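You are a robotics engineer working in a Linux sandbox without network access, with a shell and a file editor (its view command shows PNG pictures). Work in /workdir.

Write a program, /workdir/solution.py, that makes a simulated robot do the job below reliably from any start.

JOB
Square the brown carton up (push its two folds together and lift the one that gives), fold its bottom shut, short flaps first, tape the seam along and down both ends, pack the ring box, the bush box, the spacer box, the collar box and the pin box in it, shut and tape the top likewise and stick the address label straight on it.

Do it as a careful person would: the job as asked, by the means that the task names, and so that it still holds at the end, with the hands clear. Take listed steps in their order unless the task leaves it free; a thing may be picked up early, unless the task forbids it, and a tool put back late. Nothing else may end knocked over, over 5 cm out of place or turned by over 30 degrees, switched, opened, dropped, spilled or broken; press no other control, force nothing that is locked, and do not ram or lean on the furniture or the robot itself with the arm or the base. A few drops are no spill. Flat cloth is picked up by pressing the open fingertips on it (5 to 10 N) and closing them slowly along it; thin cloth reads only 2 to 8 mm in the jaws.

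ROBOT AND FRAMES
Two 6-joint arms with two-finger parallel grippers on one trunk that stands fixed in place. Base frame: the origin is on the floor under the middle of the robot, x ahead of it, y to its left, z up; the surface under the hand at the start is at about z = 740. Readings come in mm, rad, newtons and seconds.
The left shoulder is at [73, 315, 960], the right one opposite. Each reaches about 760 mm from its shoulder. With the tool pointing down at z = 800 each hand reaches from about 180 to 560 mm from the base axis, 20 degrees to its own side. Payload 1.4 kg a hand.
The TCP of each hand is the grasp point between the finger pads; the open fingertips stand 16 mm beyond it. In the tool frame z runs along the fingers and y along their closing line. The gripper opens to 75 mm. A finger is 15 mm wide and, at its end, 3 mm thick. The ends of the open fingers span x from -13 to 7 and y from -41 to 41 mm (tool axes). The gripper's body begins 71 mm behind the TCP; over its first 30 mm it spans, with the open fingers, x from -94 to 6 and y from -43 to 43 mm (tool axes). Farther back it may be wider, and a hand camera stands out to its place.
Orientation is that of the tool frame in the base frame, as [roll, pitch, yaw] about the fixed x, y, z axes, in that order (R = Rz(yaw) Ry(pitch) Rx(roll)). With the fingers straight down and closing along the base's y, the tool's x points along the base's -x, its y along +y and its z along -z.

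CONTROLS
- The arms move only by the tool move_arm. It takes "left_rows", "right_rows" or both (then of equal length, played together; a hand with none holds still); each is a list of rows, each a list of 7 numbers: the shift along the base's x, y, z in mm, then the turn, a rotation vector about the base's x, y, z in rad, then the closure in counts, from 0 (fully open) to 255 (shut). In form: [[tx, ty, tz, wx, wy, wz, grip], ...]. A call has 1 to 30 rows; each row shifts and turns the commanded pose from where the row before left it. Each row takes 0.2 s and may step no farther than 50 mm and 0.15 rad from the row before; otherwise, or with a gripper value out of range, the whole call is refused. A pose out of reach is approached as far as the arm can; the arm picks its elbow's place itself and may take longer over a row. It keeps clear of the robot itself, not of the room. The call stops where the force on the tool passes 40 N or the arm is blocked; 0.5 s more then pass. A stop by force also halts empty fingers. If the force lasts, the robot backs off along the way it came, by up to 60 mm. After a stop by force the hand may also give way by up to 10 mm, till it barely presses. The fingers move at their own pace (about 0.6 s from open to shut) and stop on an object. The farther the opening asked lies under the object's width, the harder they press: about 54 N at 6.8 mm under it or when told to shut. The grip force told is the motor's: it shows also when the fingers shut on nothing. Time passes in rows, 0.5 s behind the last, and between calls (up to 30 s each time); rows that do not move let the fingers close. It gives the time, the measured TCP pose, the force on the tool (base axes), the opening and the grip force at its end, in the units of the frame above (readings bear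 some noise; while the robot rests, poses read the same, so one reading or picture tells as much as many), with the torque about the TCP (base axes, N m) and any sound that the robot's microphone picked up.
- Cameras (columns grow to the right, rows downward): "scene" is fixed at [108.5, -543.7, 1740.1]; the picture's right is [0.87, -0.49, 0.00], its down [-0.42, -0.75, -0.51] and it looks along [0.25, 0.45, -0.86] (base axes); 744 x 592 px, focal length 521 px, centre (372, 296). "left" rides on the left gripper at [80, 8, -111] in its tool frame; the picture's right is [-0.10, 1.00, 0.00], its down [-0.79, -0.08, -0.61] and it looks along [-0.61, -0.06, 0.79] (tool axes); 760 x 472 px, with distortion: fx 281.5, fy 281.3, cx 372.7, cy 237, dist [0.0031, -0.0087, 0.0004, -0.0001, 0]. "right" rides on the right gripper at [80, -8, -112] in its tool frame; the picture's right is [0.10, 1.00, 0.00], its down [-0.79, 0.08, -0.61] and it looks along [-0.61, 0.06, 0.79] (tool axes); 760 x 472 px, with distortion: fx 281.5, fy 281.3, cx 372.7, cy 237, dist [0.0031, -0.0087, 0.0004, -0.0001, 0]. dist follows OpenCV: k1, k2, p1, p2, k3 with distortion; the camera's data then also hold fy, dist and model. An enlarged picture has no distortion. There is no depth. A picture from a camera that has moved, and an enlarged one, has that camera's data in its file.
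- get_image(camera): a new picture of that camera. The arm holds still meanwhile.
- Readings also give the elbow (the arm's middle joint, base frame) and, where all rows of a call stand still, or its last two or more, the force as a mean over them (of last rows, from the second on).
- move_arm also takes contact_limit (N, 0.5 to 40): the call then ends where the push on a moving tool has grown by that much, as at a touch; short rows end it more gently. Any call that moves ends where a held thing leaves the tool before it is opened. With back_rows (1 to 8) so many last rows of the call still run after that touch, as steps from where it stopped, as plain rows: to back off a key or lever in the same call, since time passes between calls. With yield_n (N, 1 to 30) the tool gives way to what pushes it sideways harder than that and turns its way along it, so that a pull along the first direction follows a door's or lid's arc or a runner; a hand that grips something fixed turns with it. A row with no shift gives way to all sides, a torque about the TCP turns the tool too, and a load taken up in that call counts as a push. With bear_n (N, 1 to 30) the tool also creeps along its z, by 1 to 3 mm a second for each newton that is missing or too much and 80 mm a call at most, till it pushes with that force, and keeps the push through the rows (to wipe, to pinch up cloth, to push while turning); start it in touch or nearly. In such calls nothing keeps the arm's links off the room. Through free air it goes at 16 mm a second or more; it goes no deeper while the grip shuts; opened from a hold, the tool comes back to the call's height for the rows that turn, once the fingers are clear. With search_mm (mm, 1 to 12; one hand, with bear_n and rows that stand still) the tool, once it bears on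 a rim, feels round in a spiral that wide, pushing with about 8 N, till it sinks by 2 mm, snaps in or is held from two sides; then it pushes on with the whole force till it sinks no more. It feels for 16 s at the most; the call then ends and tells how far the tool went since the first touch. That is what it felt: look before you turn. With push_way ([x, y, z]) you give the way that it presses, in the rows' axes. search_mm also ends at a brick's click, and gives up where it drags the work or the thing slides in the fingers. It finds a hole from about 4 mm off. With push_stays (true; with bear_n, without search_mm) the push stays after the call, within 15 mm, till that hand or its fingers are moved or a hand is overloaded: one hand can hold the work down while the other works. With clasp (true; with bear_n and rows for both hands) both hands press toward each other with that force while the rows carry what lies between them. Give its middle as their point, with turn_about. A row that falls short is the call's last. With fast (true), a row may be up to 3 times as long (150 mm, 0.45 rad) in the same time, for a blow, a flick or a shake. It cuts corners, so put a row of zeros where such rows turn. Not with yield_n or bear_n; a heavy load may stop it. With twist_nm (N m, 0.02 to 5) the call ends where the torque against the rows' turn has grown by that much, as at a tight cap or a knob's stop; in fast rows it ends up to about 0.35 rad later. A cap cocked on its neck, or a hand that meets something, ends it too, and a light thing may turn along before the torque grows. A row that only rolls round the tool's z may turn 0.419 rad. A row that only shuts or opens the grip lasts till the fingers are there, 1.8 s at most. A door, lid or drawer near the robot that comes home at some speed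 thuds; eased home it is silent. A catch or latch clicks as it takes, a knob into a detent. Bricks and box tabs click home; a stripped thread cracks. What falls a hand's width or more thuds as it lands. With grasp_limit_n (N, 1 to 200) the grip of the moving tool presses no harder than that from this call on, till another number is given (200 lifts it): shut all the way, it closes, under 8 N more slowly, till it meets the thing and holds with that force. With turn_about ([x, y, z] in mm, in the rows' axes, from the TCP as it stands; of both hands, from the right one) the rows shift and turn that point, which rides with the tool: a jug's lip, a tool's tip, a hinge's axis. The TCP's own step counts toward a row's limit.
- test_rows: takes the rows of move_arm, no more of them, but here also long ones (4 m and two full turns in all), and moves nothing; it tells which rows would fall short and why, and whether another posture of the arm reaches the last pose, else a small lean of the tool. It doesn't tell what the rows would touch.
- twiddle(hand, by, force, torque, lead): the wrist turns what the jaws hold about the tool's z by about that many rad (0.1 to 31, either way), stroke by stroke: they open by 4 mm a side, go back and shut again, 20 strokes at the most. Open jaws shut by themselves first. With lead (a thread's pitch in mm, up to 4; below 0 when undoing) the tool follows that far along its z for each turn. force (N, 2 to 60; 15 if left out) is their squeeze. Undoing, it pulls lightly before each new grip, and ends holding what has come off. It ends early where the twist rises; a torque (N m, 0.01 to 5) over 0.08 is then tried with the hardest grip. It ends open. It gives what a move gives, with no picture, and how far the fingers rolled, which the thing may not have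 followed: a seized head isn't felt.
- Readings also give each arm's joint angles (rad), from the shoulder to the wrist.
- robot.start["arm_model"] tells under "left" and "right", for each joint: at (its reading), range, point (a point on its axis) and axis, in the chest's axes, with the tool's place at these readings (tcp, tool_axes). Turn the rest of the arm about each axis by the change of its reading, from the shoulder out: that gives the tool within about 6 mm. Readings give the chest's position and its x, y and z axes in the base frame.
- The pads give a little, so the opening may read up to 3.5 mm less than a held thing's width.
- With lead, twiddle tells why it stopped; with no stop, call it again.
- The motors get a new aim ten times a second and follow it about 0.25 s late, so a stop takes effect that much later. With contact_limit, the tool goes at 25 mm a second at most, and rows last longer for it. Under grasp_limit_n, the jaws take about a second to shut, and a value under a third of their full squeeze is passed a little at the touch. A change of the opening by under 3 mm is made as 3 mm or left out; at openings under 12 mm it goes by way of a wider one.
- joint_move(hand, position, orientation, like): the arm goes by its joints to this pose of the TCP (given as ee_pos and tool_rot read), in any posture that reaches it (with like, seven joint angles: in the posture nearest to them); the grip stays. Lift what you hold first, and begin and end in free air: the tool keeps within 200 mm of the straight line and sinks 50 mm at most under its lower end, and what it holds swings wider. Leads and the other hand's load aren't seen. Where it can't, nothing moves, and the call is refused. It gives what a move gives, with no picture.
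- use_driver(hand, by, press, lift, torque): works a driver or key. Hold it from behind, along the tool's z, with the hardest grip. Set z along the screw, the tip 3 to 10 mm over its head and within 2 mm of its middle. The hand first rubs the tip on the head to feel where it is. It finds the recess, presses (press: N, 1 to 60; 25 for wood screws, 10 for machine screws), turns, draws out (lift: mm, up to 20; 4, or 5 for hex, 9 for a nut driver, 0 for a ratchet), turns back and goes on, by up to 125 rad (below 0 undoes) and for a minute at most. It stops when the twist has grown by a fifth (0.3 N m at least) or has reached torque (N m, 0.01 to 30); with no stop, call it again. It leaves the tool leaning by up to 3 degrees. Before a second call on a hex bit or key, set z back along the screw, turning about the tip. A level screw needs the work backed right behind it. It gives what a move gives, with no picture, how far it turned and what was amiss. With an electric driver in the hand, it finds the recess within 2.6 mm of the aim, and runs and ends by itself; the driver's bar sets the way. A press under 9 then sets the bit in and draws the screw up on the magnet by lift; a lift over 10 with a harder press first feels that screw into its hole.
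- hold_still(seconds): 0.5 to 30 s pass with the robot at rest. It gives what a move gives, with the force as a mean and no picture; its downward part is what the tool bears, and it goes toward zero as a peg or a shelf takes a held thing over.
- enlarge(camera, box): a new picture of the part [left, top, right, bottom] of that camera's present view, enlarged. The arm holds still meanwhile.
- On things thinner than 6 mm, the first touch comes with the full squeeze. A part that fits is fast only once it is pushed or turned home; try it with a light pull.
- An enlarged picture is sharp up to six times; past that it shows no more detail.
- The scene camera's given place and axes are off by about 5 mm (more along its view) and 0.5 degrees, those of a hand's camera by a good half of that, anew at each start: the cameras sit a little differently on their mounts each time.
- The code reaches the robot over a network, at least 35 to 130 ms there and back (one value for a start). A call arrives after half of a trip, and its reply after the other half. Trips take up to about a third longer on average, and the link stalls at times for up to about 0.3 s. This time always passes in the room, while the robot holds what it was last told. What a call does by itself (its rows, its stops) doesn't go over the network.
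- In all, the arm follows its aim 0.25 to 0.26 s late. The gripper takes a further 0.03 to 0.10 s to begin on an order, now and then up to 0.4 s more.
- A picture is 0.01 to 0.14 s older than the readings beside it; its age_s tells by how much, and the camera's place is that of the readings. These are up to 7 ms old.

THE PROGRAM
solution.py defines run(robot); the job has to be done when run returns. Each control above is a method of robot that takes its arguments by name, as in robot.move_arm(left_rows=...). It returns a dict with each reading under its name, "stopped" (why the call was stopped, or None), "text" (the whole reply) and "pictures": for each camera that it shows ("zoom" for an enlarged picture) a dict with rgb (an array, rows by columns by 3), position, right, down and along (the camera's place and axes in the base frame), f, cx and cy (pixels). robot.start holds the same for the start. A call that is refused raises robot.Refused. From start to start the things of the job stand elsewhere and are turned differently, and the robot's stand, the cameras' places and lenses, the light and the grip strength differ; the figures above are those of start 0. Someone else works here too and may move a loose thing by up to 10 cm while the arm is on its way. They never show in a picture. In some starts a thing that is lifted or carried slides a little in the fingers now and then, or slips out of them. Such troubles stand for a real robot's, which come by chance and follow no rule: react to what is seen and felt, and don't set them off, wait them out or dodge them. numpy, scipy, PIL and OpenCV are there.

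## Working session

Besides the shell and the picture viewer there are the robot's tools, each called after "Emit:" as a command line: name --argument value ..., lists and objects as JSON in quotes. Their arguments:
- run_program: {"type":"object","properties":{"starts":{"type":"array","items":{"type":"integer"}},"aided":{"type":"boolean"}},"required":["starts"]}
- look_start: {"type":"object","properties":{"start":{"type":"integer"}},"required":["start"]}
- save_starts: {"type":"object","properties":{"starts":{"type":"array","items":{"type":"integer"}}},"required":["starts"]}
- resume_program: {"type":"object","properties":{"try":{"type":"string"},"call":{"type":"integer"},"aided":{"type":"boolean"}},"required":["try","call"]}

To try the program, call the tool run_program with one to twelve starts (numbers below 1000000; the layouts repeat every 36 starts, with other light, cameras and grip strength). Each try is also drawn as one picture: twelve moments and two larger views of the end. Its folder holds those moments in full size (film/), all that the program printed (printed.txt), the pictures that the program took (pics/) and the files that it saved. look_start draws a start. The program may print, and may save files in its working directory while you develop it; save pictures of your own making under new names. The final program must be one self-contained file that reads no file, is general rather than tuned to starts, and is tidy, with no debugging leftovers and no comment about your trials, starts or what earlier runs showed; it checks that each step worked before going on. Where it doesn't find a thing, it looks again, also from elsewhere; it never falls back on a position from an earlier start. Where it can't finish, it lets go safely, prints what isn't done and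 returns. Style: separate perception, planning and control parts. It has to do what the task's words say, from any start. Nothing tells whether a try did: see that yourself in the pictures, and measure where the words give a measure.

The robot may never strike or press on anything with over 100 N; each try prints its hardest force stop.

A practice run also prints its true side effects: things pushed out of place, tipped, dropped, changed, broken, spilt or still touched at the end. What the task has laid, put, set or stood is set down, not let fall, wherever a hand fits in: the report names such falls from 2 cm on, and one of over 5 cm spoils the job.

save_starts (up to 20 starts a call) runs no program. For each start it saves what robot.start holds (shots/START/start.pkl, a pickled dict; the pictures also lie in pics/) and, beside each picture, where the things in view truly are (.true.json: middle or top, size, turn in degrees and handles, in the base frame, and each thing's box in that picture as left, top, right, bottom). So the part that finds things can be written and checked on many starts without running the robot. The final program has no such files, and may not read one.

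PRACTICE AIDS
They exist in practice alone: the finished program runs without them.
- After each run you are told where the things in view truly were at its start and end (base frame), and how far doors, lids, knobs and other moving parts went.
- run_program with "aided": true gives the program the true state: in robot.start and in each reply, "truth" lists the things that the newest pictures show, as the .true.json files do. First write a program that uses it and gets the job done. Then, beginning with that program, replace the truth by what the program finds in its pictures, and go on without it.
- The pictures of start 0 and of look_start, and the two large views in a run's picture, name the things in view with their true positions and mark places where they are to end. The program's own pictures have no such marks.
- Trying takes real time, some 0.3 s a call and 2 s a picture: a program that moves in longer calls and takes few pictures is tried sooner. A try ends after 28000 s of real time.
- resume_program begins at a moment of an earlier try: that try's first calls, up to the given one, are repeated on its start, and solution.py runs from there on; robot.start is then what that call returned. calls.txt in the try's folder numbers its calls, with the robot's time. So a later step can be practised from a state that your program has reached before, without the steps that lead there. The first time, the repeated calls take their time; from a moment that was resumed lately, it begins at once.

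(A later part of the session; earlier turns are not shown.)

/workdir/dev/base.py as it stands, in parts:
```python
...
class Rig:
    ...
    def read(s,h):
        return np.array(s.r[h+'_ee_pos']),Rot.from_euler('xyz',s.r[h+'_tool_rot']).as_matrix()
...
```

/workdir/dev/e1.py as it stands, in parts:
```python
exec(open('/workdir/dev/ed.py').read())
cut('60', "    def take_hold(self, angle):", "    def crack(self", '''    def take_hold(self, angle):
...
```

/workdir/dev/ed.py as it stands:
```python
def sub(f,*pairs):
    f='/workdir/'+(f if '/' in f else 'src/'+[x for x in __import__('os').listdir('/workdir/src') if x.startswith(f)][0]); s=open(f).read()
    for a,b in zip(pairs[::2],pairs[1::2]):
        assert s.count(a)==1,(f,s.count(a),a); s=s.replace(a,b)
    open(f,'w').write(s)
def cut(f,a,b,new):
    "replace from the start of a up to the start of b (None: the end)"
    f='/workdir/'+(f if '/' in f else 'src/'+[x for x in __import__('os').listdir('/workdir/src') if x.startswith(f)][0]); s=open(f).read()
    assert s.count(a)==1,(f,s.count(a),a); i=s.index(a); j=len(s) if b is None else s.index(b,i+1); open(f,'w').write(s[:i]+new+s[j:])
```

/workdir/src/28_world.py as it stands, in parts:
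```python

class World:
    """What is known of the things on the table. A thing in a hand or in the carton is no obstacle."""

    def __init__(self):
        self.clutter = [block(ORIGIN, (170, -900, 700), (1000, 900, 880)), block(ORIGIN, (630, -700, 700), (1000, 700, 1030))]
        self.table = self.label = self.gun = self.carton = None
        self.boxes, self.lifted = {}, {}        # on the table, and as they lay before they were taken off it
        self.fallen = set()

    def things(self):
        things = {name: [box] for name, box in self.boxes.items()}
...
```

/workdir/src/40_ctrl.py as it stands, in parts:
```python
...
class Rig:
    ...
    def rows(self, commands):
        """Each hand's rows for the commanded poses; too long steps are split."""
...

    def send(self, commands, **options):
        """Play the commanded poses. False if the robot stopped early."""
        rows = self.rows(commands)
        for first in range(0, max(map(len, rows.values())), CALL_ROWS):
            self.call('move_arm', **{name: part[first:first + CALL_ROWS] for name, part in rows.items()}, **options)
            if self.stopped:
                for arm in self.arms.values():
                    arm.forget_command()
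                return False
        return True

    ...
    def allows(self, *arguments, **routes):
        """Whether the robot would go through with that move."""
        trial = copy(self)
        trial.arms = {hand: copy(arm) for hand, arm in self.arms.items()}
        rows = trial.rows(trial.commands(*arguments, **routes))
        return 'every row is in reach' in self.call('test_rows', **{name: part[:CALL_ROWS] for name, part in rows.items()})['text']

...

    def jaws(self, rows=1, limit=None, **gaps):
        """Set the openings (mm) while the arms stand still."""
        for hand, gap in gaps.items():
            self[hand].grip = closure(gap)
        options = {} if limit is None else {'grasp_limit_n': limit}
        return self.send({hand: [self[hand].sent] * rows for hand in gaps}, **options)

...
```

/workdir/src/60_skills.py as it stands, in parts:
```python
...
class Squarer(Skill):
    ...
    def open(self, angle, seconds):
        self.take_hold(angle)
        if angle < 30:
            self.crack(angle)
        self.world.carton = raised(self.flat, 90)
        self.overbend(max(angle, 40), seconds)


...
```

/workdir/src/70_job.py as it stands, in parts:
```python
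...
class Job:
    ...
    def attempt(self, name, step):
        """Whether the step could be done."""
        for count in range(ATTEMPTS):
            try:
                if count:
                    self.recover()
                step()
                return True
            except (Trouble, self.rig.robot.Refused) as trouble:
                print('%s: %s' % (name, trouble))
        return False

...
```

View /workdir/runs/100_start187/film.png

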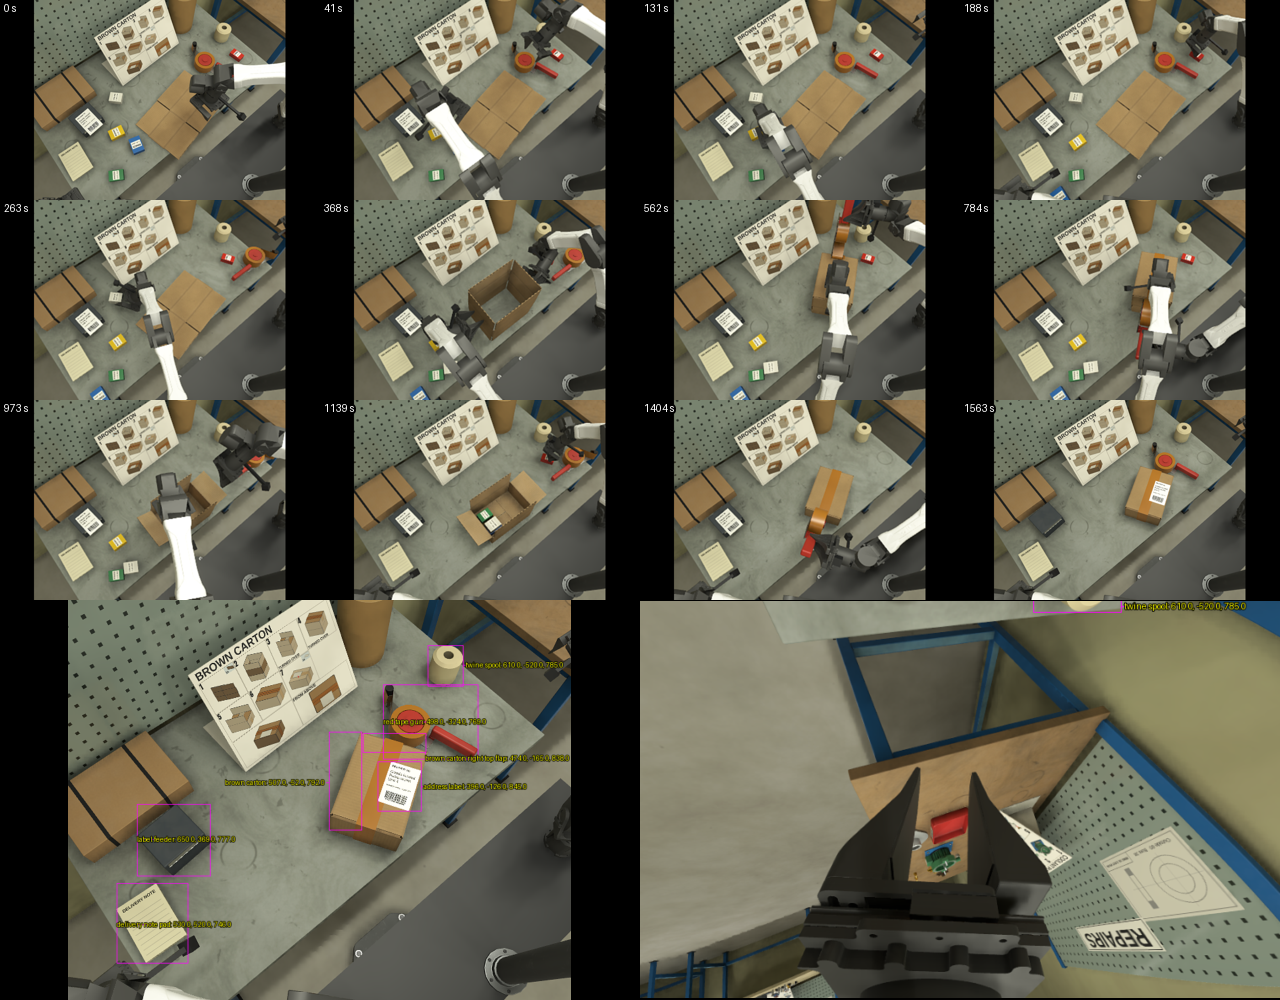

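```bash
cd /workdir; cat src/10_geom.py src/15_shapes.py
```

```text
import math
from collections import namedtuple
from contextlib import suppress
from copy import copy
from functools import lru_cache, reduce
from itertools import combinations, product, takewhile

import cv2
import numpy as np
from scipy import ndimage, sparse
from scipy.optimize import least_squares
from scipy.spatial.transform import Rotation

# =============================================================================
# Geometry and arm kinematics (mm, base frame)
# =============================================================================

TABLE = 740.0
SIDE = {'left': 1.0, 'right': -1.0}
OTHER = {'left': 'right', 'right': 'left'}
rad, deg = math.radians, math.degrees


class Trouble(Exception):
    """A step could not be done or did not check out."""


class Stopped(Trouble):
    """The robot ended a move early."""


class Crowded(Trouble):
    """There is no room to move a thing."""


def vec(*values):
    return np.array(values, float)


def norm(v):
    return float(np.linalg.norm(v))


def unit(v):
    return np.asarray(v, float) / norm(v)


def sin(degrees):
    return math.sin(rad(degrees))


def cos(degrees):
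    return math.cos(rad(degrees))


def wrap(angle, period=360.0):
    return (angle + period / 2) % period - period / 2


def rot_x(degrees):
    c, s = cos(degrees), sin(degrees)
    return np.array([[1, 0, 0], [0, c, -s], [0, s, c]])


def rot_y(degrees):
    c, s = cos(degrees), sin(degrees)
    return np.array([[c, 0, s], [0, 1, 0], [-s, 0, c]])


def rot_z(degrees):
    c, s = cos(degrees), sin(degrees)
    return np.array([[c, -s, 0], [s, c, 0], [0, 0, 1]])


def to_rotvec(R):
    return Rotation.from_matrix(R).as_rotvec()


def from_rotvec(w):
    return Rotation.from_rotvec(w).as_matrix()


def axes(z, x):
    """The rotation whose z is the given way and whose x is nearest to the other."""
    z = unit(z)
    x = unit(np.asarray(x, float) - z * (np.asarray(x, float) @ z))
    return np.column_stack([x, np.cross(z, x), z])


DOWN = np.diag([-1.0, 1.0, -1.0])
UP = vec(0, 0, 1)


class Pose(namedtuple('Pose', 'p R')):
    """A rigid frame: origin p and axes R."""

    def __matmul__(self, other):
        return Pose(self.p + self.R @ other.p, self.R @ other.R)

    def at(self, *point):
        """Local point(s) in the outer frame."""
        local = np.asarray(point if len(point) == 3 else point[0], float)
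        return self.p + local @ self.R.T

    def local(self, point):
        return (np.asarray(point, float) - self.p) @ self.R

    def inverse(self):
        return Pose(-self.R.T @ self.p, self.R.T)

    def shifted(self, *shift):
        return Pose(self.p + np.asarray(shift if len(shift) == 3 else shift[0], float), self.R)

    def backed(self, distance):
        return Pose(self.p - distance * self.R[:, 2], self.R)

    def toward(self, other, share):
        turn = to_rotvec(other.R @ self.R.T)
        return Pose(self.p + share * (other.p - self.p), from_rotvec(share * turn) @ self.R)

    def gap(self, other):
        """Distance (mm) and angle (degrees) to another frame."""
        return norm(other.p - self.p), deg(norm(to_rotvec(other.R @ self.R.T)))

    @property
    def yaw(self):
        return deg(math.atan2(self.R[1, 0], self.R[0, 0]))


def flat_pose(x, y, yaw, z=TABLE):
    return Pose(vec(x, y, z), rot_z(yaw))


def placed(point, R, tool_point):
    """The tool pose with axes R that has its own tool_point at point."""
    return Pose(np.asarray(point, float) - R @ np.asarray(tool_point, float), R)


LIMITS = np.degrees([[-2.58, 3.02], [-1.536, 2.059], [0.035, 3.054],
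                     [-1.536, 1.536], [0.035, 3.107], [-2.059, 2.059]])
JOINT_STIFFNESS = vec(80, 80, 80, 10, 10, 10)       # N m per rad
MOST_GIVE = 100.0                                   # mm that the tool may stay behind its command
UPPER_ARM, FOREARM, WRIST = 264.0, vec(245, 0, 60), 74.0
WRIST_TO_TCP = vec(44, 0, 166.3)
TOOL_AT_ZERO = np.array([[0, 0, 1.0], [0, 1, 0], [-1, 0, 0]])


def arm_links(hand, q):
    """Frames of the upper arm, forearm, wrist link, wrist and tool for joint angles in degrees."""
    s = SIDE[hand]
    R = rot_z(-s * q[0])
    upper = Pose(vec(60, 300 * s, 960) + 20 * R[:, 0], R @ rot_y(q[1]))
    fore = Pose(upper.at(0, 0, UPPER_ARM), upper.R @ rot_y(q[2] - 90))
    link = Pose(fore.at(FOREARM), fore.R @ rot_y(q[3]))
    wrist = Pose(link.at(WRIST, 0, 0), link.R @ rot_z(s * (q[4] - 90)))
    R = wrist.R @ rot_x(-s * q[5]) @ TOOL_AT_ZERO
    return upper, fore, link, wrist, Pose(wrist.p + R @ WRIST_TO_TCP, R)


def tool_pose(hand, q):
    return arm_links(hand, q)[-1]


def solve_arm(hand, pose):
    """Joint angles for a tool pose and the margin to the nearest limit, below 0 if out of reach."""
    s = SIDE[hand]
    wrist = pose.p - pose.R @ WRIST_TO_TCP - vec(60, 300 * s, 960)
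    swing = deg(math.atan2(wrist[1], wrist[0]))
    wrist = rot_z(-swing) @ wrist - vec(20, 0, 0)
    R = rot_z(-swing) @ pose.R
    sideways = deg(math.asin(min(1.0, max(-1.0, R[1, 2]))))
    pitch = deg(math.atan2(-R[2, 2], R[0, 2]))
    pitch += 360 if pitch < -115 else 0
    rest = (rot_y(pitch) @ rot_z(sideways)).T @ R @ TOOL_AT_ZERO.T
    roll = deg(math.atan2(rest[2, 1], rest[1, 1]))
    joint = wrist - WRIST * vec(cos(pitch), 0, -sin(pitch))
    span, fore = math.hypot(joint[0], joint[2]), norm(FOREARM)
    bend = deg(math.acos(min(1.0, max(-1.0, (span ** 2 - UPPER_ARM ** 2 - fore ** 2) / (2 * UPPER_ARM * fore)))))
    lift = deg(math.atan2(joint[0], joint[2]) - math.atan2(fore * sin(bend), UPPER_ARM + fore * cos(bend)))
    elbow = bend + deg(math.atan2(FOREARM[2], FOREARM[0]))
    q = vec(-s * swing, lift, elbow, pitch + 90 - lift - elbow, s * sideways + 90, -s * roll)
    return q, min((q - LIMITS[:, 0]).min(), (LIMITS[:, 1] - q).min(), (UPPER_ARM + fore - span) / 1.5)


def jacobian(hand, q):
    """Tool motion (m, rad) for each radian of each joint."""
    s = SIDE[hand]
    upper, fore, link, wrist, tool = arm_links(hand, q)
    ways = [-s * UP, upper.R[:, 1], fore.R[:, 1], link.R[:, 1], s * link.R[:, 2], -s * wrist.R[:, 0]]
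    points = [vec(60, 300 * s, 0), upper.p, fore.p, link.p, wrist.p, wrist.p]
    return np.array([np.r_[np.cross(w, tool.p - p) / 1000, w] for w, p in zip(ways, points)]).T



def wrench(pose, force, tool_point):
    """Force and torque about the TCP for a force that the tool exerts at one of its points."""
    return np.r_[force, np.cross(pose.R @ np.asarray(tool_point, float), force) / 1000]


def joint_torques(hand, q, asked):
    """What the joints have to exert for a wrench; less if the arm would give so far that it counts as blocked."""
    motion = jacobian(hand, q)
    torques = motion.T @ asked
    return torques / max(1.0, 1000 * norm(motion[:3] @ (torques / JOINT_STIFFNESS)) / MOST_GIVE)


def strained(hand, pose, force, tool_point):
    """The posture that the soft arm has to be sent to for the tool to exert that force at pose."""
    q = solve_arm(hand, pose)[0]
    return q + np.degrees(joint_torques(hand, q, wrench(pose, force, tool_point)) / JOINT_STIFFNESS)


# =============================================================================
# Shapes: the arms as points, things as blocks and drums
# =============================================================================

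CORNERS = np.array(list(product((-1.0, 1.0), repeat=3)))


def signed_distance(*beyond):
    """The distance from a solid, below 0 within it, given how far points lie beyond each pair of its faces."""
    return np.sqrt(sum(np.maximum(d, 0) ** 2 for d in beyond)) + np.minimum(reduce(np.maximum, beyond), 0)


class Block(namedtuple('Block', 'pose half')):
    def distance(self, points):
        return signed_distance(*(np.abs(self.pose.local(points)) - self.half).T).T

    @property
    def reach(self):
        return norm(self.half)

    @property
    def corners(self):
        return self.pose.at(CORNERS * self.half)

    def points(self, step=16.0):
        return self.pose.at(shell(-self.half, self.half, step))


class Drum(namedtuple('Drum', 'pose radius half')):
    def distance(self, points):
        x, y, z = self.pose.local(points).T
        return signed_distance(np.hypot(x, y) - self.radius, np.abs(z) - self.half).T

    @property
    def reach(self):
        return math.hypot(self.radius, self.half)

    @property
    def corners(self):
        return self.points(30.0)

    def points(self, step=16.0):
        count = max(6, int(2 * math.pi * self.radius / step))
        return self.pose.at(np.vstack([ring((0, 0, z), self.radius, count)
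                                       for z in np.linspace(-self.half, self.half, int(2 * self.half / step) + 2)]))


class Relief:
    """Things of unknown shape, as heights over a grid of cells."""

    def __init__(self, corner, cell, heights):
        self.corner, self.cell, self.heights = corner, cell, heights
        empty = heights[..., None] <= cell * np.arange(60)
        self.field = cell * (ndimage.distance_transform_edt(empty) - ndimage.distance_transform_edt(~empty) - empty + 0.5)
        self.pose, self.reach = Pose(corner, np.eye(3)), math.inf

    def distance(self, points):
        return ndimage.map_coordinates(self.field, ((points - self.corner) / self.cell).T, order=1, mode='nearest').T


def block(pose, low, high):
    low, high = vec(*low), vec(*high)
    return Block(Pose(pose.at((low + high) / 2), pose.R), np.abs(high - low) / 2)


def drum(pose, centre, radius, half):
    return Drum(Pose(pose.at(centre), pose.R), radius, half)


def shell(low, high, step=16.0):
    """Points on the faces of a box."""
    ticks = [np.linspace(a, b, int(math.ceil(abs(b - a) / step)) + 1) for a, b in zip(low, high)]
    grid = np.stack(np.meshgrid(*ticks, indexing='ij'), axis=-1).reshape(-1, 3)
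    return grid[(np.isclose(grid, low) | np.isclose(grid, high)).any(axis=1)]


def ring(centre, radius, count=12):
    a = np.linspace(0, 2 * math.pi, count, endpoint=False)
    return np.asarray(centre, float) + radius * np.column_stack([np.cos(a), np.sin(a), 0 * a])


def seen_from(frame, solids):
    return [solid._replace(pose=frame.inverse() @ solid.pose) for solid in solids]


def points_of(solids, step=16.0):
    return np.vstack([solid.points(step) for solid in solids])


def clearance(points, solids, far=80.0):
    """Least distance of the points from the solids; no more than far."""
    columns = np.ascontiguousarray(points.T)
    low, high = columns.min(axis=1), columns.max(axis=1)
    for solid in solids:
        if norm(solid.pose.p - np.clip(solid.pose.p, low, high)) - solid.reach < far:
            far = min(far, float(solid.distance(points).min()))
    return far


ORIGIN = Pose(np.zeros(3), np.eye(3))
STAND = [block(ORIGIN, (-70, -430, 792), (170, 430, 852)), drum(ORIGIN, (-20, 0, 1200), 45, 400)]
SHOULDERS = [drum(ORIGIN, (60, 300 * side, 1000), 68, 150) for side in SIDE.values()]
TIP = vec(0, 0, 16)
FINGER_SECTIONS = ((16, -9, 3), (8, -17, 5.5), (0, -25, 8), (-10, -35, 11), (-20, -45, 15),
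                   (-30, -57, 19), (-40, -75, 23), (-52, -97, 23))        # z, least x, thickness
FINGER = np.vstack([shell((x, 0, z), (6, t, z), 14.0) for z, x, t in FINGER_SECTIONS])


def palm_solids(tool):
    return [block(tool, (-97, -43, -82), (5, 43, -55)), block(tool, (0, -8, -126), (66, 8, -112)),
            block(tool, (66, -20, -132), (98, 20, -102)), drum(tool, (-44, 0, -140), 32, 58)]


def link_solids(links):
    upper, fore, link = links[:3]
    return [block(link, (WRIST - 36, -30, 25), (WRIST + 36, 30, 95)), block(fore, (0, -32, 25), (275, 32, 95)),
            block(upper, (-32, -36, -30), (32, 36, 295))]


PALM = points_of(palm_solids(ORIGIN), 20.0)
LINK_POINTS = [solid.points(34.0) for solid in link_solids([ORIGIN] * 3)]


def finger_points(gap):
    finger = FINGER + (0, gap / 2, 0)
    return [finger, finger * (1, -1, 1)]


def hand_points(gap):
    """The gripper and its camera in the tool frame."""
    return np.vstack(finger_points(gap) + [PALM])


def arm_points(hand, q, on_tool):
    """The whole arm in the base frame, with on_tool as the points that ride on the tool."""
    upper, fore, link, _, tool = arm_links(hand, q)
    return np.vstack([tool.at(on_tool)] + [frame.at(points) for frame, points in zip((link, fore, upper), LINK_POINTS)])


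def arm_solids(hand, q, gap):
    links = arm_links(hand, q)
    fingers = [block(links[-1], (x, side * gap / 2, top), (6, side * (gap / 2 + thick), end))
               for top, end, x, thick in ((-5, 16, -24, 8), (-30, -5, -52, 17), (-55, -30, -92, 23))
               for side in (1, -1)]
    return link_solids(links) + palm_solids(links[-1]) + fingers


# ----------------------------------------------------------------------------- the things of the job

LENGTH, WIDTH, DEPTH, FLAP, CARD = 240.0, 170.0, 101.0, 86.0, 3.7
ENDS, SIDES = ('left', 'right'), ('near', 'far')
FLAP_TURN = {'far': 0, 'left': 90, 'near': 180, 'right': 270}
SHUT_FLAPS = dict.fromkeys(FLAP_TURN, 90.0)
STRAIGHT_FLAPS = dict.fromkeys(FLAP_TURN, 0.0)
FLAT = 2.0          # how far the end walls are raised while the carton lies flat
HALF_SHUT = 37.0    # from this angle on, a long flap can be pressed shut from above


class Carton(namedtuple('Carton', 'pose upper lower shear')):
    """The opened carton. Its frame lies amid the walls: x across, y along, z toward the upper flaps.

    A flap's angle is 0 in line with its wall and 90 when shut; shear is how far the walls are from square."""

    def panels(self):
        """Walls and flaps by name."""
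        out = {}
        for name, turn in FLAP_TURN.items():
            if name in ENDS:
                wall, half = Pose(rot_z(turn) @ vec(LENGTH / 2 + 0.8, 0, 0), rot_z(turn + self.shear)), WIDTH / 2
            else:
                wall, half = Pose(rot_z(turn + self.shear) @ vec(WIDTH / 2 + 0.8, 0, 0), rot_z(turn)), LENGTH / 2
            wall = self.pose @ wall
            out[name] = block(wall, (-CARD / 2, -half - 1, -DEPTH / 2), (CARD / 2, half + 1, DEPTH / 2))
            hinge = DEPTH / 2 - (CARD if name in ENDS else 0)
            for end, way, angles in (('upper', 1, self.upper), ('lower', -1, self.lower)):
                flap = wall @ Pose(vec(0, 0, way * hinge), rot_y(-way * angles[name]))
                out[end + ' ' + name] = block(flap, (-CARD / 2, 2 - half, 0), (CARD / 2, half - 2, way * FLAP))
        return out

    def solids(self):
        return list(self.panels().values())

    def at(self, pose):
        return self._replace(pose=pose)

    def bent(self, **angles):
        return self._replace(upper={**self.upper, **angles})

    def rested(self):
        """The same carton with its lowest point on the table."""
        low = min(panel.pose.p[2] - np.abs(panel.pose.R[2]) @ panel.half for panel in self.solids())
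        return self.at(self.pose.shifted(0, 0, TABLE - low))

    @property
    def place(self):
        """Where it stands: x, y and the yaw of its length from the base's y."""
        return vec(*self.pose.p[:2], deg(math.atan2(-self.pose.R[0, 1], self.pose.R[1, 1])))

    def moved(self, place, tilt=0.0):
        """The same carton at another place, tipped forward about its length by tilt."""
        turn = rot_z(place[2]) @ rot_y(tilt) @ rot_z(-self.place[2])
        return self.at(Pose(vec(*place[:2], TABLE), turn @ self.pose.R)).rested()

    def inverted(self):
        """The same carton, described with its lower flaps as the upper ones."""
        upper, lower = ({**angles, 'near': angles['far'], 'far': angles['near']} for angles in (self.lower, self.upper))
        return Carton(self.pose @ Pose(np.zeros(3), rot_y(180)), upper, lower, -self.shear)

    @property
    def half_shut(self):
        return min(self.upper[name] for name in SIDES) >= HALF_SHUT

    @property
    def rim(self):
        """The frame at the hinges of the upper short flaps."""
        return Pose(self.pose.at(0, 0, DEPTH / 2 - CARD), self.pose.R)

    @property
    def seam(self):
        """The frame on the shut upper flaps, x along the seam toward the left."""
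        return Pose(self.pose.at(0, 0, DEPTH / 2 + CARD / 2), self.pose.R @ rot_z(90))


def raised(flat, angle):
    """The carton with its end walls raised by angle from where it lay flat; its bottom flaps are the upper ones."""
    middle = Pose(vec(0, -WIDTH / 2 * cos(angle), 0), rot_y(-90))
    return Carton(flat @ middle, STRAIGHT_FLAPS, STRAIGHT_FLAPS, angle - 90).rested()


def flat_frame(carton):
    """The frame of the wall that a lying carton rests on."""
    return flat_pose(*carton.place) @ Pose(vec(0, -WIDTH / 2 * sin(carton.shear), 0), np.eye(3))


def flat_solids(flat):
    """The flat carton; its frame lies amid the long wall on the table, y toward the left."""
    return [block(flat, (-137, -290, 0), (137, 121, 9))]


LABEL_HALF, LABEL_HEIGHT = vec(57, 38, 0.2), TABLE + 75


def feeder_solids(label):
    return [block(label, (-35, -60, -75), (86, 60, 0)), block(label, (-57, -38, -25), (57, 38, 1))]


GUN_ROLL, ROLLER, ROLLER_RADIUS = vec(131, 26, 0), vec(235, -33, 0), 12.0
GUN_HEIGHT, GUN_WEIGHT, GUN_MIDDLE = 29.0, 4.0, vec(100, 15, 0)


def gun_solids(gun):
    """The tape gun; its frame lies amid the handle, x toward the head, y toward the roll."""
    return [block(gun, (-60, -10, -18), (65, 10, 18)), drum(gun, GUN_ROLL, 54, 27),
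            drum(gun, ROLLER, ROLLER_RADIUS, 28), block(gun, (65, -32, -29), (230, 0, -25)),
            block(gun, (180, -30, -25), (226, -5, 25))]
```

```bash
cd /workdir; cat src/20_views.py; sed -n 1,96p src/22_fitting.py; sed -n 1,101p src/26_carton.py; cat dev/build.py
```

```text
# =============================================================================
# Perception: pictures, and where the hand cameras truly are
# =============================================================================

GRIPPER_OUTLINE = np.array([[130, 472], [130, 322], [620, 322], [620, 472]])      # its body, in pixels


class View:
    """An undistorted picture of a hand's camera."""

    def __init__(self, hand, picture, read, bend, gap):
        self.hand, self.gap = hand, gap
        self.read, self.bend = read, bend       # joint readings, and the joints' known give
        self.f, self.centre = picture['f'], vec(picture['cx'], picture['cy']) - 0.5
        lens = np.array([[self.f, 0, self.centre[0]], [0, picture.get('fy', self.f), self.centre[1]], [0, 0, 1]])
        pinhole = np.array([[self.f, 0, self.centre[0]], [0, self.f, self.centre[1]], [0, 0, 1]])
        rgb = np.asarray(picture['rgb'], np.uint8)
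        maps = cv2.initUndistortRectifyMap(lens, vec(*picture.get('dist', [0] * 5)), None, pinhole,
                                           rgb.shape[1::-1], cv2.CV_32FC1)
        self.rgb = cv2.remap(rgb, *maps, cv2.INTER_CUBIC, borderMode=cv2.BORDER_REPLICATE)
        self.pose = Pose(vec(*picture['position']), axes(picture['along'], picture['right']))
        self.mount = tool_pose(hand, read).inverse() @ self.pose
        self.usable = np.zeros(rgb.shape[:2], np.uint8)
        self.usable[3:-3, 3:-3] = 1
        cv2.fillPoly(self.usable, [GRIPPER_OUTLINE], 0)
        for finger in finger_points(gap):
            outline = cv2.convexHull(np.int32(self.project(tool_pose(hand, read).at(finger))))
            cv2.fillPoly(self.usable, [outline], 0)
            cv2.polylines(self.usable, [outline], True, 0, 16)
        self.tints = self.shades = None
        self.arms = []      # the other arm, which may stand in the way

    def project(self, points):
        """Pixels of the points; those behind the camera fall far outside."""
        local = self.pose.local(points)
        depth = local[..., 2:]
        return np.where(depth > 5, self.centre + self.f * local[..., :2] / np.maximum(depth, 5), -1e4)

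    def rays(self, pixels):
        flat = (np.asarray(pixels, float) - self.centre) / self.f
        return np.concatenate([flat, np.ones_like(flat[..., :1])], axis=-1) @ self.pose.R.T

    def on_level(self, pixels, z):
        rays = self.rays(pixels)
        return self.pose.p + rays * (z - self.pose.p[2]) / np.minimum(rays[..., 2:], -1e-6)

    def shows(self, pixels):
        return sample(self.usable, pixels, cv2.INTER_NEAREST) > 0


def sample(image, pixels, how=cv2.INTER_LINEAR):
    """The image's values at pixels given in an array of any shape; 0 outside."""
    flat = np.asarray(pixels, np.float32).reshape(-1, 2)
    padded = np.zeros((-(-max(len(flat), 1) // 1024) * 1024, 2), np.float32)
    padded[:len(flat)] = flat
    values = cv2.remap(image, padded.reshape(-1, 1024, 2), None, how)
    return values.reshape((-1,) + image.shape[2:])[:len(flat)].reshape(np.shape(pixels)[:-1] + image.shape[2:])


def features(view):
    """Places (on the plane at unit depth) and descriptors of the view's features."""
    grey = cv2.cvtColor(view.rgb, cv2.COLOR_RGB2GRAY)
    grey = cv2.convertScaleAbs(grey, alpha=230.0 / max(np.percentile(grey, 99), 60))
    points, codes = cv2.SIFT_create(2000, contrastThreshold=0.014).detectAndCompute(grey, view.usable)
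    if not points:
        return np.zeros((0, 2)), np.zeros((0, 128), np.float32)
    places = (np.array([point.pt for point in points]) - 0.25 - view.centre) / view.f
    return places, np.sqrt(codes / (codes.sum(axis=1, keepdims=True) + 1e-6))


def matches(first, second):
    """Index pairs of the features that two views have in common."""
    if min(len(first[0]), len(second[0])) < 12:
        return []
    likeness = first[1] @ second[1].T
    rows, best = np.arange(len(likeness)), likeness.argmax(axis=1)
    top, mutual = likeness[rows, best].copy(), likeness.argmax(axis=0)[best] == rows
    likeness[rows, best] = 0
    kept = rows[mutual & (1 - top < 0.55 * (1 - likeness.max(axis=1)))]
    if len(kept) < 10:
        return []
    _, fitting = cv2.findEssentialMat(first[0][kept], second[0][best[kept]], np.eye(3), cv2.RANSAC, 0.999, 0.004)
    kept = [] if fitting is None or fitting.sum() < 10 else kept[fitting.ravel() > 0]
    return [(i, best[i]) for i in kept]


def track_features(views):
    """For each sighting of a feature that three or more views show: its view, its feature and its place."""
    found = [features(view) for view in views]
    firsts = np.cumsum([0] + [len(places) for places, _ in found])
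    links = np.array([(firsts[a] + i, firsts[b] + j) for a, b in combinations(range(len(views)), 2)
                      for i, j in matches(found[a], found[b])]).reshape(-1, 2)
    graph = sparse.coo_matrix((np.ones(len(links)), links.T), shape=(firsts[-1],) * 2)
    feature = sparse.csgraph.connected_components(graph, directed=False)[1]
    view = np.repeat(np.arange(len(views)), np.diff(firsts))
    _, pair, repeats = np.unique(feature * len(views) + view, return_inverse=True, return_counts=True)
    kept = repeats[pair] == 1
    kept &= np.bincount(feature, kept)[feature] >= 3
    places = np.vstack([places for places, _ in found])
    return view[kept], np.unique(feature[kept], return_inverse=True)[1], places[kept]


class Bundle:
    """Features seen from several views, as a measure of how well the views' poses fit together."""

    def __init__(self, views):
        self.views = views
        self.view, self.feature, places = track_features(views)
        rays = np.column_stack([places, np.ones(len(places))])
        self.rays = rays / np.linalg.norm(rays, axis=1, keepdims=True)
        self.trust, self.depth = np.ones(len(rays)), np.full(len(rays), 500.0)
        self.points = self.errors = None

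    def summed(self, index, values):
        total = np.zeros((index.max() + 1,) + values.shape[1:])
        np.add.at(total, index, values)
        return total

    def equations(self, tolerance):
        """Normal equations for a shift and turn of each view, with the features' points eliminated."""
        count, focal = len(self.views), self.views[0].f
        eyes = np.array([view.pose.p for view in self.views])[self.view]
        ways = np.einsum('nij,nj->ni', np.array([view.pose.R for view in self.views])[self.view], self.rays)
        across = np.eye(3) - ways[:, :, None] * ways[:, None, :]
        for _ in range(3):
            weight = across * (self.trust * (focal / self.depth / tolerance) ** 2)[:, None, None]
            spread = np.linalg.inv(self.summed(self.feature, weight) + 1e-9 * np.eye(3))
            self.points = (spread @ self.summed(self.feature, weight @ eyes[..., None]))[..., 0]
            sight = self.points[self.feature] - eyes
            ahead = (sight * ways).sum(axis=1)
            self.depth = np.maximum(ahead, 100)
            self.errors = np.linalg.norm(sight - ways * ahead[:, None], axis=1) * focal / self.depth
            self.trust = np.where(ahead > 100, 1, 1e-3) / (1 + (self.errors / tolerance) ** 2) + 1e-6
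        motion = np.concatenate([np.broadcast_to(-np.eye(3), across.shape), np.cross(np.eye(3), sight[:, None])], axis=2)
        weighted = motion.transpose(0, 2, 1) @ weight
        coupling = np.zeros((count, len(spread), 6, 3))
        coupling[self.view, self.feature] = weighted
        left, right = (part.transpose(0, 2, 1, 3).reshape(6 * count, -1) for part in (coupling @ spread, coupling))
        normal, slope = -left @ right.T, np.zeros(6 * count)
        for i in range(count):
            own, rows = self.view == i, slice(6 * i, 6 * i + 6)
            normal[rows, rows] += (weighted[own] @ motion[own]).sum(axis=0)
            slope[rows] = (weighted[own] @ sight[own][..., None]).sum(axis=0)[:, 0]
        return normal, slope

    def sights(self):
        """The lines of sight (eye, point) to the features that three or more views agree on."""
        good = self.errors < 1.0
        good &= np.bincount(self.feature, good)[self.feature] >= 3
        return np.array([view.pose.p for view in self.views])[self.view[good]], self.points[self.feature[good]]


FAULT_SIZES = vec(1.2, 0.6, 0.7, 2, 2, 2.2, 2.2, 2.2, 2.2, 0.2, 0.2, 0.2)     # joints, camera's shift and turn
PLAY_SIZES = vec(0.05, 0.05, 0.05, 0.07, 0.07, 0.07)


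def camera_pose(view, fault, play=0.0):
    """Where a view was taken from, given the faults of its arm's joints and of its camera's mount."""
    mount = Pose(view.mount.p + fault[6:9], from_rotvec(np.radians(fault[9:])) @ view.mount.R)
    return tool_pose(view.hand, view.read + view.bend + fault[:6] + play) @ mount


def calibrate(views):
    """Each hand's faults such that the views agree, and their lines of sight. The views are put right."""
    bundle, hands = Bundle(views), list(SIDE)
    sizes = np.concatenate([FAULT_SIZES] * 2 + [PLAY_SIZES] * len(views))
    values = np.zeros(len(sizes))
    for tolerance in (20, 10, 5, 3, 2, 1, 1, 0.7, 0.7, 0.7, 0.7):
        effect = np.zeros((6 * len(views), len(values)))
        for i, view in enumerate(views):
            own, play = 12 * hands.index(view.hand) + np.arange(12), 24 + 6 * i + np.arange(6)
            view.pose = camera_pose(view, values[own], values[play])
            moved = [camera_pose(view, values[own] + step, values[play]) for step in 1e-3 * np.eye(12)]
            rates = 1e3 * np.array([np.r_[pose.p - view.pose.p, to_rotvec(pose.R @ view.pose.R.T)] for pose in moved]).T
            effect[6 * i:6 * i + 6, own], effect[6 * i:6 * i + 6, play] = rates, rates[:, :6]
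        normal, slope = bundle.equations(tolerance)
        values -= np.linalg.solve(effect.T @ normal @ effect + np.diag(sizes ** -2), effect.T @ slope + values / sizes ** 2)
    if len(bundle.sights()[0]) < 400:
        raise Trouble('the pictures do not fit together')
    return {hand: values[12 * i:12 * i + 12] for i, hand in enumerate(hands)}, bundle.sights()


# =============================================================================
# Perception: colours, and shapes fitted to edges
# =============================================================================

HUES = {'card': (-51, 22, 0.17, 0.62), 'tape': (-60, 20, 0.55, 3), 'yellow': (-80, 20, 0.6, 3),
        'red': (-4, 22, 0.45, 3), 'blue': (142, 28, 0.35, 3), 'green': (-157, 28, 0.35, 3)}     # hue, give, saturations


def ramp(values, low, high):
    return np.clip((values - low) / (high - low), 0, 1)


class Layer:
    """An image of real numbers from -8 to 8, stored compactly."""

    STEPS = 4096

    def __init__(self, values):
        self.stored = np.clip(np.rint(values * self.STEPS), -32768, 32767).astype(np.int16)

    def at(self, pixels):
        return sample(self.stored, pixels) / np.float32(self.STEPS)

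    @property
    def whole(self):
        return self.stored / np.float32(self.STEPS)


def raw_tints(view):
    """Red to green, blue to green and brightness of each pixel, as logarithms."""
    red, green, blue = cv2.split(np.log(cv2.GaussianBlur(view.rgb, (0, 0), 0.8).astype(np.float32) + 6))
    return cv2.merge([red - green, blue - green, green])


def table_samples(view):
    """The tints of pixels that may show bare table."""
    pixels = np.mgrid[4:view.rgb.shape[1]:6, 4:view.rgb.shape[0]:6].reshape(2, -1).T
    places, tints = view.on_level(pixels, TABLE), sample(raw_tints(view), pixels)
    return tints[view.shows(pixels) & (np.abs(places[:, 0] - 450) < 200) & (np.abs(places[:, 1]) < 560)
                 & (np.hypot(tints[:, 0], tints[:, 1] + 0.08) < 0.25)]


def table_tint(views):
    return np.median(np.vstack([table_samples(view) for view in views]), axis=0)


def balance(view, usual):
    """Measure the view's tints from the table's, which is about the usual one."""
    samples, grey = table_samples(view), usual
    for width in (1.5, 1.0, 0.8, 0.8):
        weights = np.exp(-0.5 * (((samples - grey) / (width * vec(0.07, 0.08, 0.2))) ** 2).sum(axis=1))
        grey = (weights @ samples + 10 * usual) / (weights.sum() + 10)
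    view.tints = Layer(raw_tints(view) - grey)
    view.shades = Layer(cv2.GaussianBlur(view.rgb.astype(np.float32), (0, 0), 0.6) / math.exp(grey[2]))


def likeness(tints, colour):
    """How much tints are of the named colour, from 0 to 1."""
    saturation, light = np.hypot(tints[..., 0], tints[..., 1]), tints[..., 2]
    if colour == 'white':
        return ramp(saturation, 0.22, 0.12) * ramp(light, 0.08, 0.25)
    if colour == 'dark':
        return ramp(saturation, 0.4, 0.25) * ramp(light, -0.25, -0.45)
    if colour == 'table':
        return ramp(saturation, 0.13, 0.08) * ramp(np.abs(light + 0.08), 0.38, 0.28)
    hue, give, least, most = HUES[colour]
    off = np.abs(wrap(np.degrees(np.arctan2(tints[..., 1], tints[..., 0])) - hue))
    return ramp(off, 1.4 * give, 0.7 * give) * ramp(saturation, 0.7 * least, 1.2 * least) * ramp(saturation, 1.2 * most, 0.85 * most)


def hidden(eye, points, solids):
    """Which of the points the solids hide from the eye."""
    out = np.zeros(points.shape[:-1], bool)
    short = 1 - 2.5 / np.linalg.norm(points - eye, axis=-1)
    for solid in (solid for solid in solids if not isinstance(solid, Relief)):
        half = solid.half if isinstance(solid, Block) else vec(0.85 * solid.radius, 0.85 * solid.radius, solid.half)
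        half, start = half - np.minimum(0.6, half / 2), solid.pose.local(eye)
        way = solid.pose.local(points) - start
        way[np.abs(way) < 1e-9] = 1e-9
        a, b = (-half - start) / way, (half - start) / way
        out |= np.maximum(np.minimum(a, b).max(axis=-1), 0) < np.minimum(np.maximum(a, b).min(axis=-1), short)
    return out


def colour_at(views, points, colour, hiders=(), unseen=0.0):
    """The mean likeness to a colour of each point, over the views that show it."""
    total, weight = np.full(points.shape[:-1], 0.02 * unseen), np.full(points.shape[:-1], 0.02)
    for view in views:
        pixels, sight = view.project(points), view.pose.p - points
        distance = np.linalg.norm(sight, axis=-1)
        good = view.shows(pixels) * ramp(sight[..., 2] / distance, 0.2, 0.8) * np.minimum(400 / distance, 1.3)
        good *= ~hidden(view.pose.p, points, hiders + view.arms) if hiders else 1
        total += good * likeness(view.tints.at(pixels), colour)
        weight += good


# =============================================================================
# Perception: the opened carton
# =============================================================================

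SHRINK = 4
FLAP_ANGLES = {**dict.fromkeys(ENDS, np.arange(-80, 125, 8)), **dict.fromkeys(SIDES, np.arange(-12, 96, 6))}


def outline(view, solids):
    """Where the solids are in a view made smaller by SHRINK."""
    mask = np.zeros((view.rgb.shape[0] // SHRINK, view.rgb.shape[1] // SHRINK), np.uint8)
    for solid in solids:
        local = view.pose.local(solid.corners)
        if local[:, 2].max() > 20:
            pixels = (view.centre + 0.5 + view.f * local[:, :2] / np.maximum(local[:, 2:], 20)) / SHRINK - 0.5
            cv2.fillConvexPoly(mask, cv2.convexHull(np.int32(8 * pixels)), 1, shift=3)
    return mask


def card_map(view):
    """Above 0 where the view shows card or tape, below 0 where it shows something else."""
    tints = view.tints.whole
    card = (np.maximum(likeness(tints, 'card'), likeness(tints, 'tape')) - 0.5) * view.usable
    blocked = cv2.dilate(outline(view, view.arms), np.ones((3, 3)))
    return cv2.resize(card, blocked.shape[::-1], interpolation=cv2.INTER_AREA) * (1 - blocked)


def climb(worth, start, steps):
    """The values near start at which worth is highest."""
    values, best = start, worth(start)
    for scale in (1, 1, 0.5, 0.5, 0.25):
        for step in np.diag(scale * steps)[steps > 0]:
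            for way in (step, -step):
                before = best
                while (trial := worth(values + way)) > best:
                    values, best = values + way, trial
                if best > before:
                    break
    return values


def aligned(view, solids, hiders):
    """The view with its camera moved by the little that puts the solids on its edges."""
    def moved(values):
        turn = rot_x(values[3]) @ rot_y(values[4]) @ rot_z(values[5])
        return Pose(view.pose.p + values[:3] - turn @ view.pose.p, turn)

    def build(values):
        return [solid._replace(pose=moved(values) @ solid.pose) for solid in solids]

    out = copy(view)
    out.pose = moved(fit_edges([view], build, np.zeros(6), (2.5, 2.5, 2.5, 0.5, 0.5, 0.5), hiders, (5, 3, 2), 16.0)).inverse() @ view.pose
    return out


def find_carton(views, guesses, loose, hiders=()):
    """The carton that the views show, near one of the guesses, and how well it fits, from 0 to 1.

    Loose tells by how many degrees the shear and the upper flaps may be off; the others are about as guessed."""
    maps = [card_map(view) for view in views]

    def overlap(carton):
        solids = carton.solids()
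        return sum(float((card * outline(view, solids)).sum()) for view, card in zip(views, maps))

    guess = max(guesses, key=overlap)
    start = np.r_[guess.place, guess.shear, [guess.upper[name] for name in FLAP_TURN], 0, 0, 0]
    leeway = np.r_[25, 25, 8, [loose.get(name, 1.5) for name in ('shear', *FLAP_TURN)], 1.5, 0.5, 0.5]

    def build(values):
        carton = guess._replace(shear=max(values[3], FLAT - 90)).moved(values[:3]).bent(**dict(zip(FLAP_TURN, values[4:8])))
        return carton.at(Pose(carton.pose.p + values[8] * UP, rot_x(values[9]) @ rot_y(values[10]) @ carton.pose.R))

    def refined(views, values):
        return fit_edges(views, lambda values: build(values).solids(), values, leeway, hiders, (6, 4, 3, 2), 12.0)

    def scanned(views, values):
        """The same values with each loose flap at the angle that the views bear out best."""
        def evidence(trial):
            carton = build(trial)
            support, count = edge_support(views, carton.solids(), (), 16.0, 2.0)
            return (support - 0.55) * count + 0.05 * overlap(carton) - 0.05 * np.abs(trial - start)[4:8].sum()

        for name in SIDES + ENDS:
            index = 4 + list(FLAP_TURN).index(name)
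            if name in loose:
                covered = name in ENDS and max(values[4], values[6]) > 28
                angles = [max(90, values[index])] if covered else np.r_[values[index], FLAP_ANGLES[name]]
                values = max((np.r_[values[:index], angle, values[index + 1:]] for angle in angles), key=evidence)
        return values

    steps = np.r_[10, 10, 4, np.where(leeway[3:8] > 2, leeway[3:8] / 2, 0), 0, 0, 0]
    values = climb(lambda values: overlap(build(values)) - 3 * (((values - start) / leeway) ** 2).sum(), start, steps)
    for _ in range(3):
        values = refined(views, values)
        sharper = [aligned(view, build(values).solids(), hiders) for view in views]
        before, values = values, scanned(sharper, values)
        if np.abs(values - before).max() < 7:
            break
import sys,glob,pickle,base64
# build.py LAST [extra.py|-] [run_start call]
last=int(sys.argv[1]); res=''
if len(sys.argv)>3:
    d=glob.glob('/workdir/runs/%s'%sys.argv[3]); assert len(d)==1,d
    log=pickle.load(open(d[0]+'/log.pkl','rb')); res=base64.b64encode(pickle.dumps((log['static'],log['states'][int(sys.argv[4])]))).decode(); print(d[0],len(res))
src=''.join(open(f).read() for f in sorted(glob.glob('/workdir/src/*.py')))
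src+='\nLAST=%d\nRESUME=%r\n'%(last,res)+open('/workdir/dev/dev.py').read()
if len(sys.argv)>2 and sys.argv[2]!='-':
    for e in sys.argv[2].split(','): src+=open('/workdir/dev/%s.py'%e).read()
open('/workdir/solution.py','w').write(src); compile(src,'solution.py','exec')
```

```bash
cd /workdir; grep -n "limit=\|options" src/40_ctrl.py; cat > /tmp/e4.py <<'E'
exec(open('/workdir/dev/ed.py').read())
sub('10','import math\n','''"""Sets up, packs, tapes and labels a carton with two soft arms.

Geometry and shapes  frames, the arms' kinematics, and models of the robot and of the things of the job
Perception           learns from the hands' pictures where the cameras truly are, and fits the models to them
Planning             free ways, grasps, the hands' poses at the carton, and a place on the table for each step
Control              moves that allow for the joints' give and friction, and the skills made of them
The job              the steps in their order; each is checked, and begun anew after trouble

Lengths are in mm, angles in degrees and forces in N."""

import math
''','from scipy import ndimage, sparse\nfrom scipy.optimize import least_squares\n','from scipy import ndimage\nfrom scipy.sparse import coo_matrix, csgraph\n',
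'.T\n\n\n\ndef wrench','.T\n\n\ndef wrench')
sub('20','sparse.coo_matrix','coo_matrix','sparse.csgraph','csgraph')
sub('40','''    def jaws(self, rows=1, limit=None, **gaps):''','''    def jaws(self, rows=1, **gaps):''',
'''        options = {} if limit is None else {'grasp_limit_n': limit}
        return self.send({hand: [self[hand].sent] * rows for hand in gaps}, **options)''','''        return self.send({hand: [self[hand].sent] * rows for hand in gaps})''',
'def send(self, commands, **options):','def send(self, commands):',"in rows.items()}, **options)","in rows.items()})",
'\n# =============================================================================\n# Control: soft','\n\n# =============================================================================\n# Control: soft')
sub('70','''        """Whether the step could be done."""''','''        """Whether the step could be done. Whatever goes wrong ends only that attempt, so that the hands can still be freed."""''',
"except (Trouble, self.rig.robot.Refused) as trouble:","except Exception as trouble:")
sub('28','\n\nclass World:','''

# =============================================================================
# Perception: what is known
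# =============================================================================

class World:''')
E
python3 /tmp/e4.py; cat src/*.py > /tmp/all.py; awk 'length>140{print FILENAME":"FNR": "$0}' src/*.py; grep -n -B3 -A1 "^# ====" /tmp/all.py | grep -A0 "# [A-Z]" ; python3 - <<'E'
import re
s=open('/tmp/all.py').read()
print([s[:m.start()].count('\n') for m in re.finditer(r'\n{4,}',s)], [s[:m.start()].count('\n') for m in re.finditer(r'[^\n=]\n\n?# ====.*\n# [A-Z]',s)], re.findall(r' +\n',s))
E
grep -n "#" /tmp/all.py | grep -v "====\|-----" | cut -c1-200
```

```text
185:    def send(self, commands, **options):
189:            self.call('move_arm', **{name: part[first:first + CALL_ROWS] for name, part in rows.items()}, **options)
235:    def jaws(self, rows=1, limit=None, **gaps):
239:        options = {} if limit is None else {'grasp_limit_n': limit}
240:        return self.send({hand: [self[hand].sent] * rows for hand in gaps}, **options)
src/32_carton_plan.py:125:     point = (aside * ramp(angle, 0, 60), side * (LENGTH / 2 - radius * sin(angle) + off * cos(angle)), radius * cos(angle) + off * sin(angle))
src/32_carton_plan.py:246:             least = min(least, clearance(arm_points('left', strained('left', pose, -taping.press * UP, TIP) - faults[0], on_tool), sent) - 8)
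src/34_table_plan.py:73:         return min(taken.room(solids + other_row), 3 * clearance(taken.points, walls) + 6, 1.5 * grasp_room(grasp, box.pose, solids + walls))
src/34_table_plan.py:92:         taken = sweep(on_tool=hand_points(0), **{hand: [touch.backed(far).shifted(share * shift) for far in (0, HOVER) for share in (0, 0.5, 1)]})
src/34_table_plan.py:243:         self.top = choose((440, -85, 36), turned, full, lambda place: taping_sweep(full.moved(place), FULL) | labelling_sweep(full.moved(place)),
src/60_skills.py:117:         self.mover.move(80, push={hand: pressing(2.2 * unit(route[-1].p - route[-3].p) - 5 * UP) for hand, route in routes.items()}, **routes)
src/60_skills.py:126:         push = {'left': pressing(self.flat.R @ vec(0, -force, -self.press - max(lift, 0))), 'right': pressing(self.flat.R @ vec(0, force, lift))}
25-# Geometry and arm kinematics (mm, base frame)
--
223-# Shapes: the arms as points, things as blocks and drums
--
480-# Perception: pictures, and where the hand cameras truly are
--
662-# Perception: colours, and shapes fitted to edges
--
892-# Perception: the things on the table
--
1079-# Perception: the opened carton
--
1216-# Perception: what is known
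--
1254-# Planning: free space and ways through it
--
1397-# Planning: how the hands work the carton
--
1696-# Planning: grasps, and where on the table everything happens
--
1947-# Control: soft arms with friction
--
2214-# Control: moves that know the room
--
2333-# Control: looking at things
--
2508-# Control: the hands' skills
--
3000-# The job, step by step
[] [21] []
25:# Geometry and arm kinematics (mm, base frame)
151:JOINT_STIFFNESS = vec(80, 80, 80, 10, 10, 10)       # N m per rad
152:MOST_GIVE = 100.0                                   # mm that the tool may stay behind its command
223:# Shapes: the arms as points, things as blocks and drums
326:                   (-30, -57, 19), (-40, -75, 23), (-52, -97, 23))        # z, least x, thickness
376:FLAT = 2.0          # how far the end walls are raised while the carton lies flat
377:HALF_SHUT = 37.0    # from this angle on, a long flap can be pressed shut from above
480:# Perception: pictures, and where the hand cameras truly are
483:GRIPPER_OUTLINE = np.array([[130, 472], [130, 322], [620, 322], [620, 472]])      # its body, in pixels
491:        self.read, self.bend = read, bend       # joint readings, and the joints' known give
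509:        self.arms = []      # the other arm, which may stand in the way
631:FAULT_SIZES = vec(1.2, 0.6, 0.7, 2, 2, 2.2, 2.2, 2.2, 2.2, 0.2, 0.2, 0.2)     # joints, camera's shift and turn
662:# Perception: colours, and shapes fitted to edges
666:        'red': (-4, 22, 0.45, 3), 'blue': (142, 28, 0.35, 3), 'green': (-157, 28, 0.35, 3)}     # hue, give, saturations
892:# Perception: the things on the table
897:BENCH = (vec(190, -660), vec(760, 660))        # where things are looked for
1079:# Perception: the opened carton
1216:# Perception: what is known
1225:        self.boxes, self.lifted = {}, {}        # on the table, and as they lay before they were taken off it
1254:# Planning: free space and ways through it
1257:Body = namedtuple('Body', 'hand q gap carried')        # carried: solids in the tool frame
1397:# Planning: how the hands work the carton
1589:TAPE_GRASP = Pose(vec(52, 0, 0), rot_z(180) @ DOWN)       # the right hand in the gun's frame, to tape ...
1590:CARRY_GRASP = Pose(vec(10, 0, 0), DOWN)                   # ... and to lay the gun somewhere else
1591:TAB = 53.0                                                # how far down the end walls the roller runs ...
1592:WALL = LENGTH / 2 + 2.7 + ROLLER_RADIUS                   # ... and its u there
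1593:SEAM_AIM = ROLLER_RADIUS - 8                              # the roller's z is aimed this low, so that it never hovers
1597:Taping = namedtuple('Taping', 'press lean')               # at the left end: the left hand's press and the gun's lean
1598:EMPTY, FULL = Taping(13.0, 72.0), Taping(8.0, 62.0)       # the empty carton is lighter and stands taller
1696:# Planning: grasps, and where on the table everything happens
1699:Grasp = namedtuple('Grasp', 'hand hold width gap')      # hold: the tool in the thing's frame
1702:         'pin box': (0, -13)}       # across and along the carton, in the order of packing
1947:# Control: soft arms with friction
1951:JOINT_DRAG = vec(0.33, 0.27, 0.35, 0.50, 0.72, 0.75)      # degrees that friction holds a joint back ...
1952:DRAG_BY_LOAD = vec(0.09, 0.095, 0.09, 0.33, 0.33, 0.33)   # ... and more for each N m that it bears
1954:JOINT_FLEX = vec(0.05, 0.055, 0.03, 0.21, 0.3, 0.3)       # degrees for each N m that the readings do not show
1985:        self.fault = np.zeros(12)       # true less read: joint angles, the camera's place and its turn
1986:        self.lead = np.zeros(6)         # added to the command to overcome friction
1987:        self.torque = np.zeros(6)       # what the joints are asked to exert on the world
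1988:        self.load = None                # weight and its middle (tool frame) of what is carried
1989:        self.carried = []               # its shape (tool frame)
2214:# Control: moves that know the room
2217:ASIDE = vec(-45, 10, 95, 45, 88, 50)        # a posture out of the other hand's way
2333:# Control: looking at things
2339:          (-29, 11, 76, 73, 85, -14), (-38, 3, 96, 78, 90, -20), (-39, -16, 125, 27, 43, 41))     # postures over the table
2348:        self.lenses, self.usual = {}, {}        # each hand's camera, and the table's tint in its pictures
2349:        self.sure = False                       # whether the carton is as the world has it
2508:# Control: the hands' skills
2609:        self.shove, self.press = (25.0, 5.0) if firm else (14.0, 2.5)       # how far it is pushed up to the stop; the stop's press
2770:Prop = namedtuple('Prop', 'pose down back')     # the left hand's pose, its press from above and its share of the roller's push
3000:# The job, step by step
3005:ROLLER_OFFSETS = (-2, -6, 3)        # across the seam, from one pass of the tape gun to the next
3016:        self.passes, self.strip_laid = 0, False     # of the tape gun, at the seam that is being taped
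3017:        self.in_hand = {}       # by hand: the name of the thing, its grasp and where it was taken from
```

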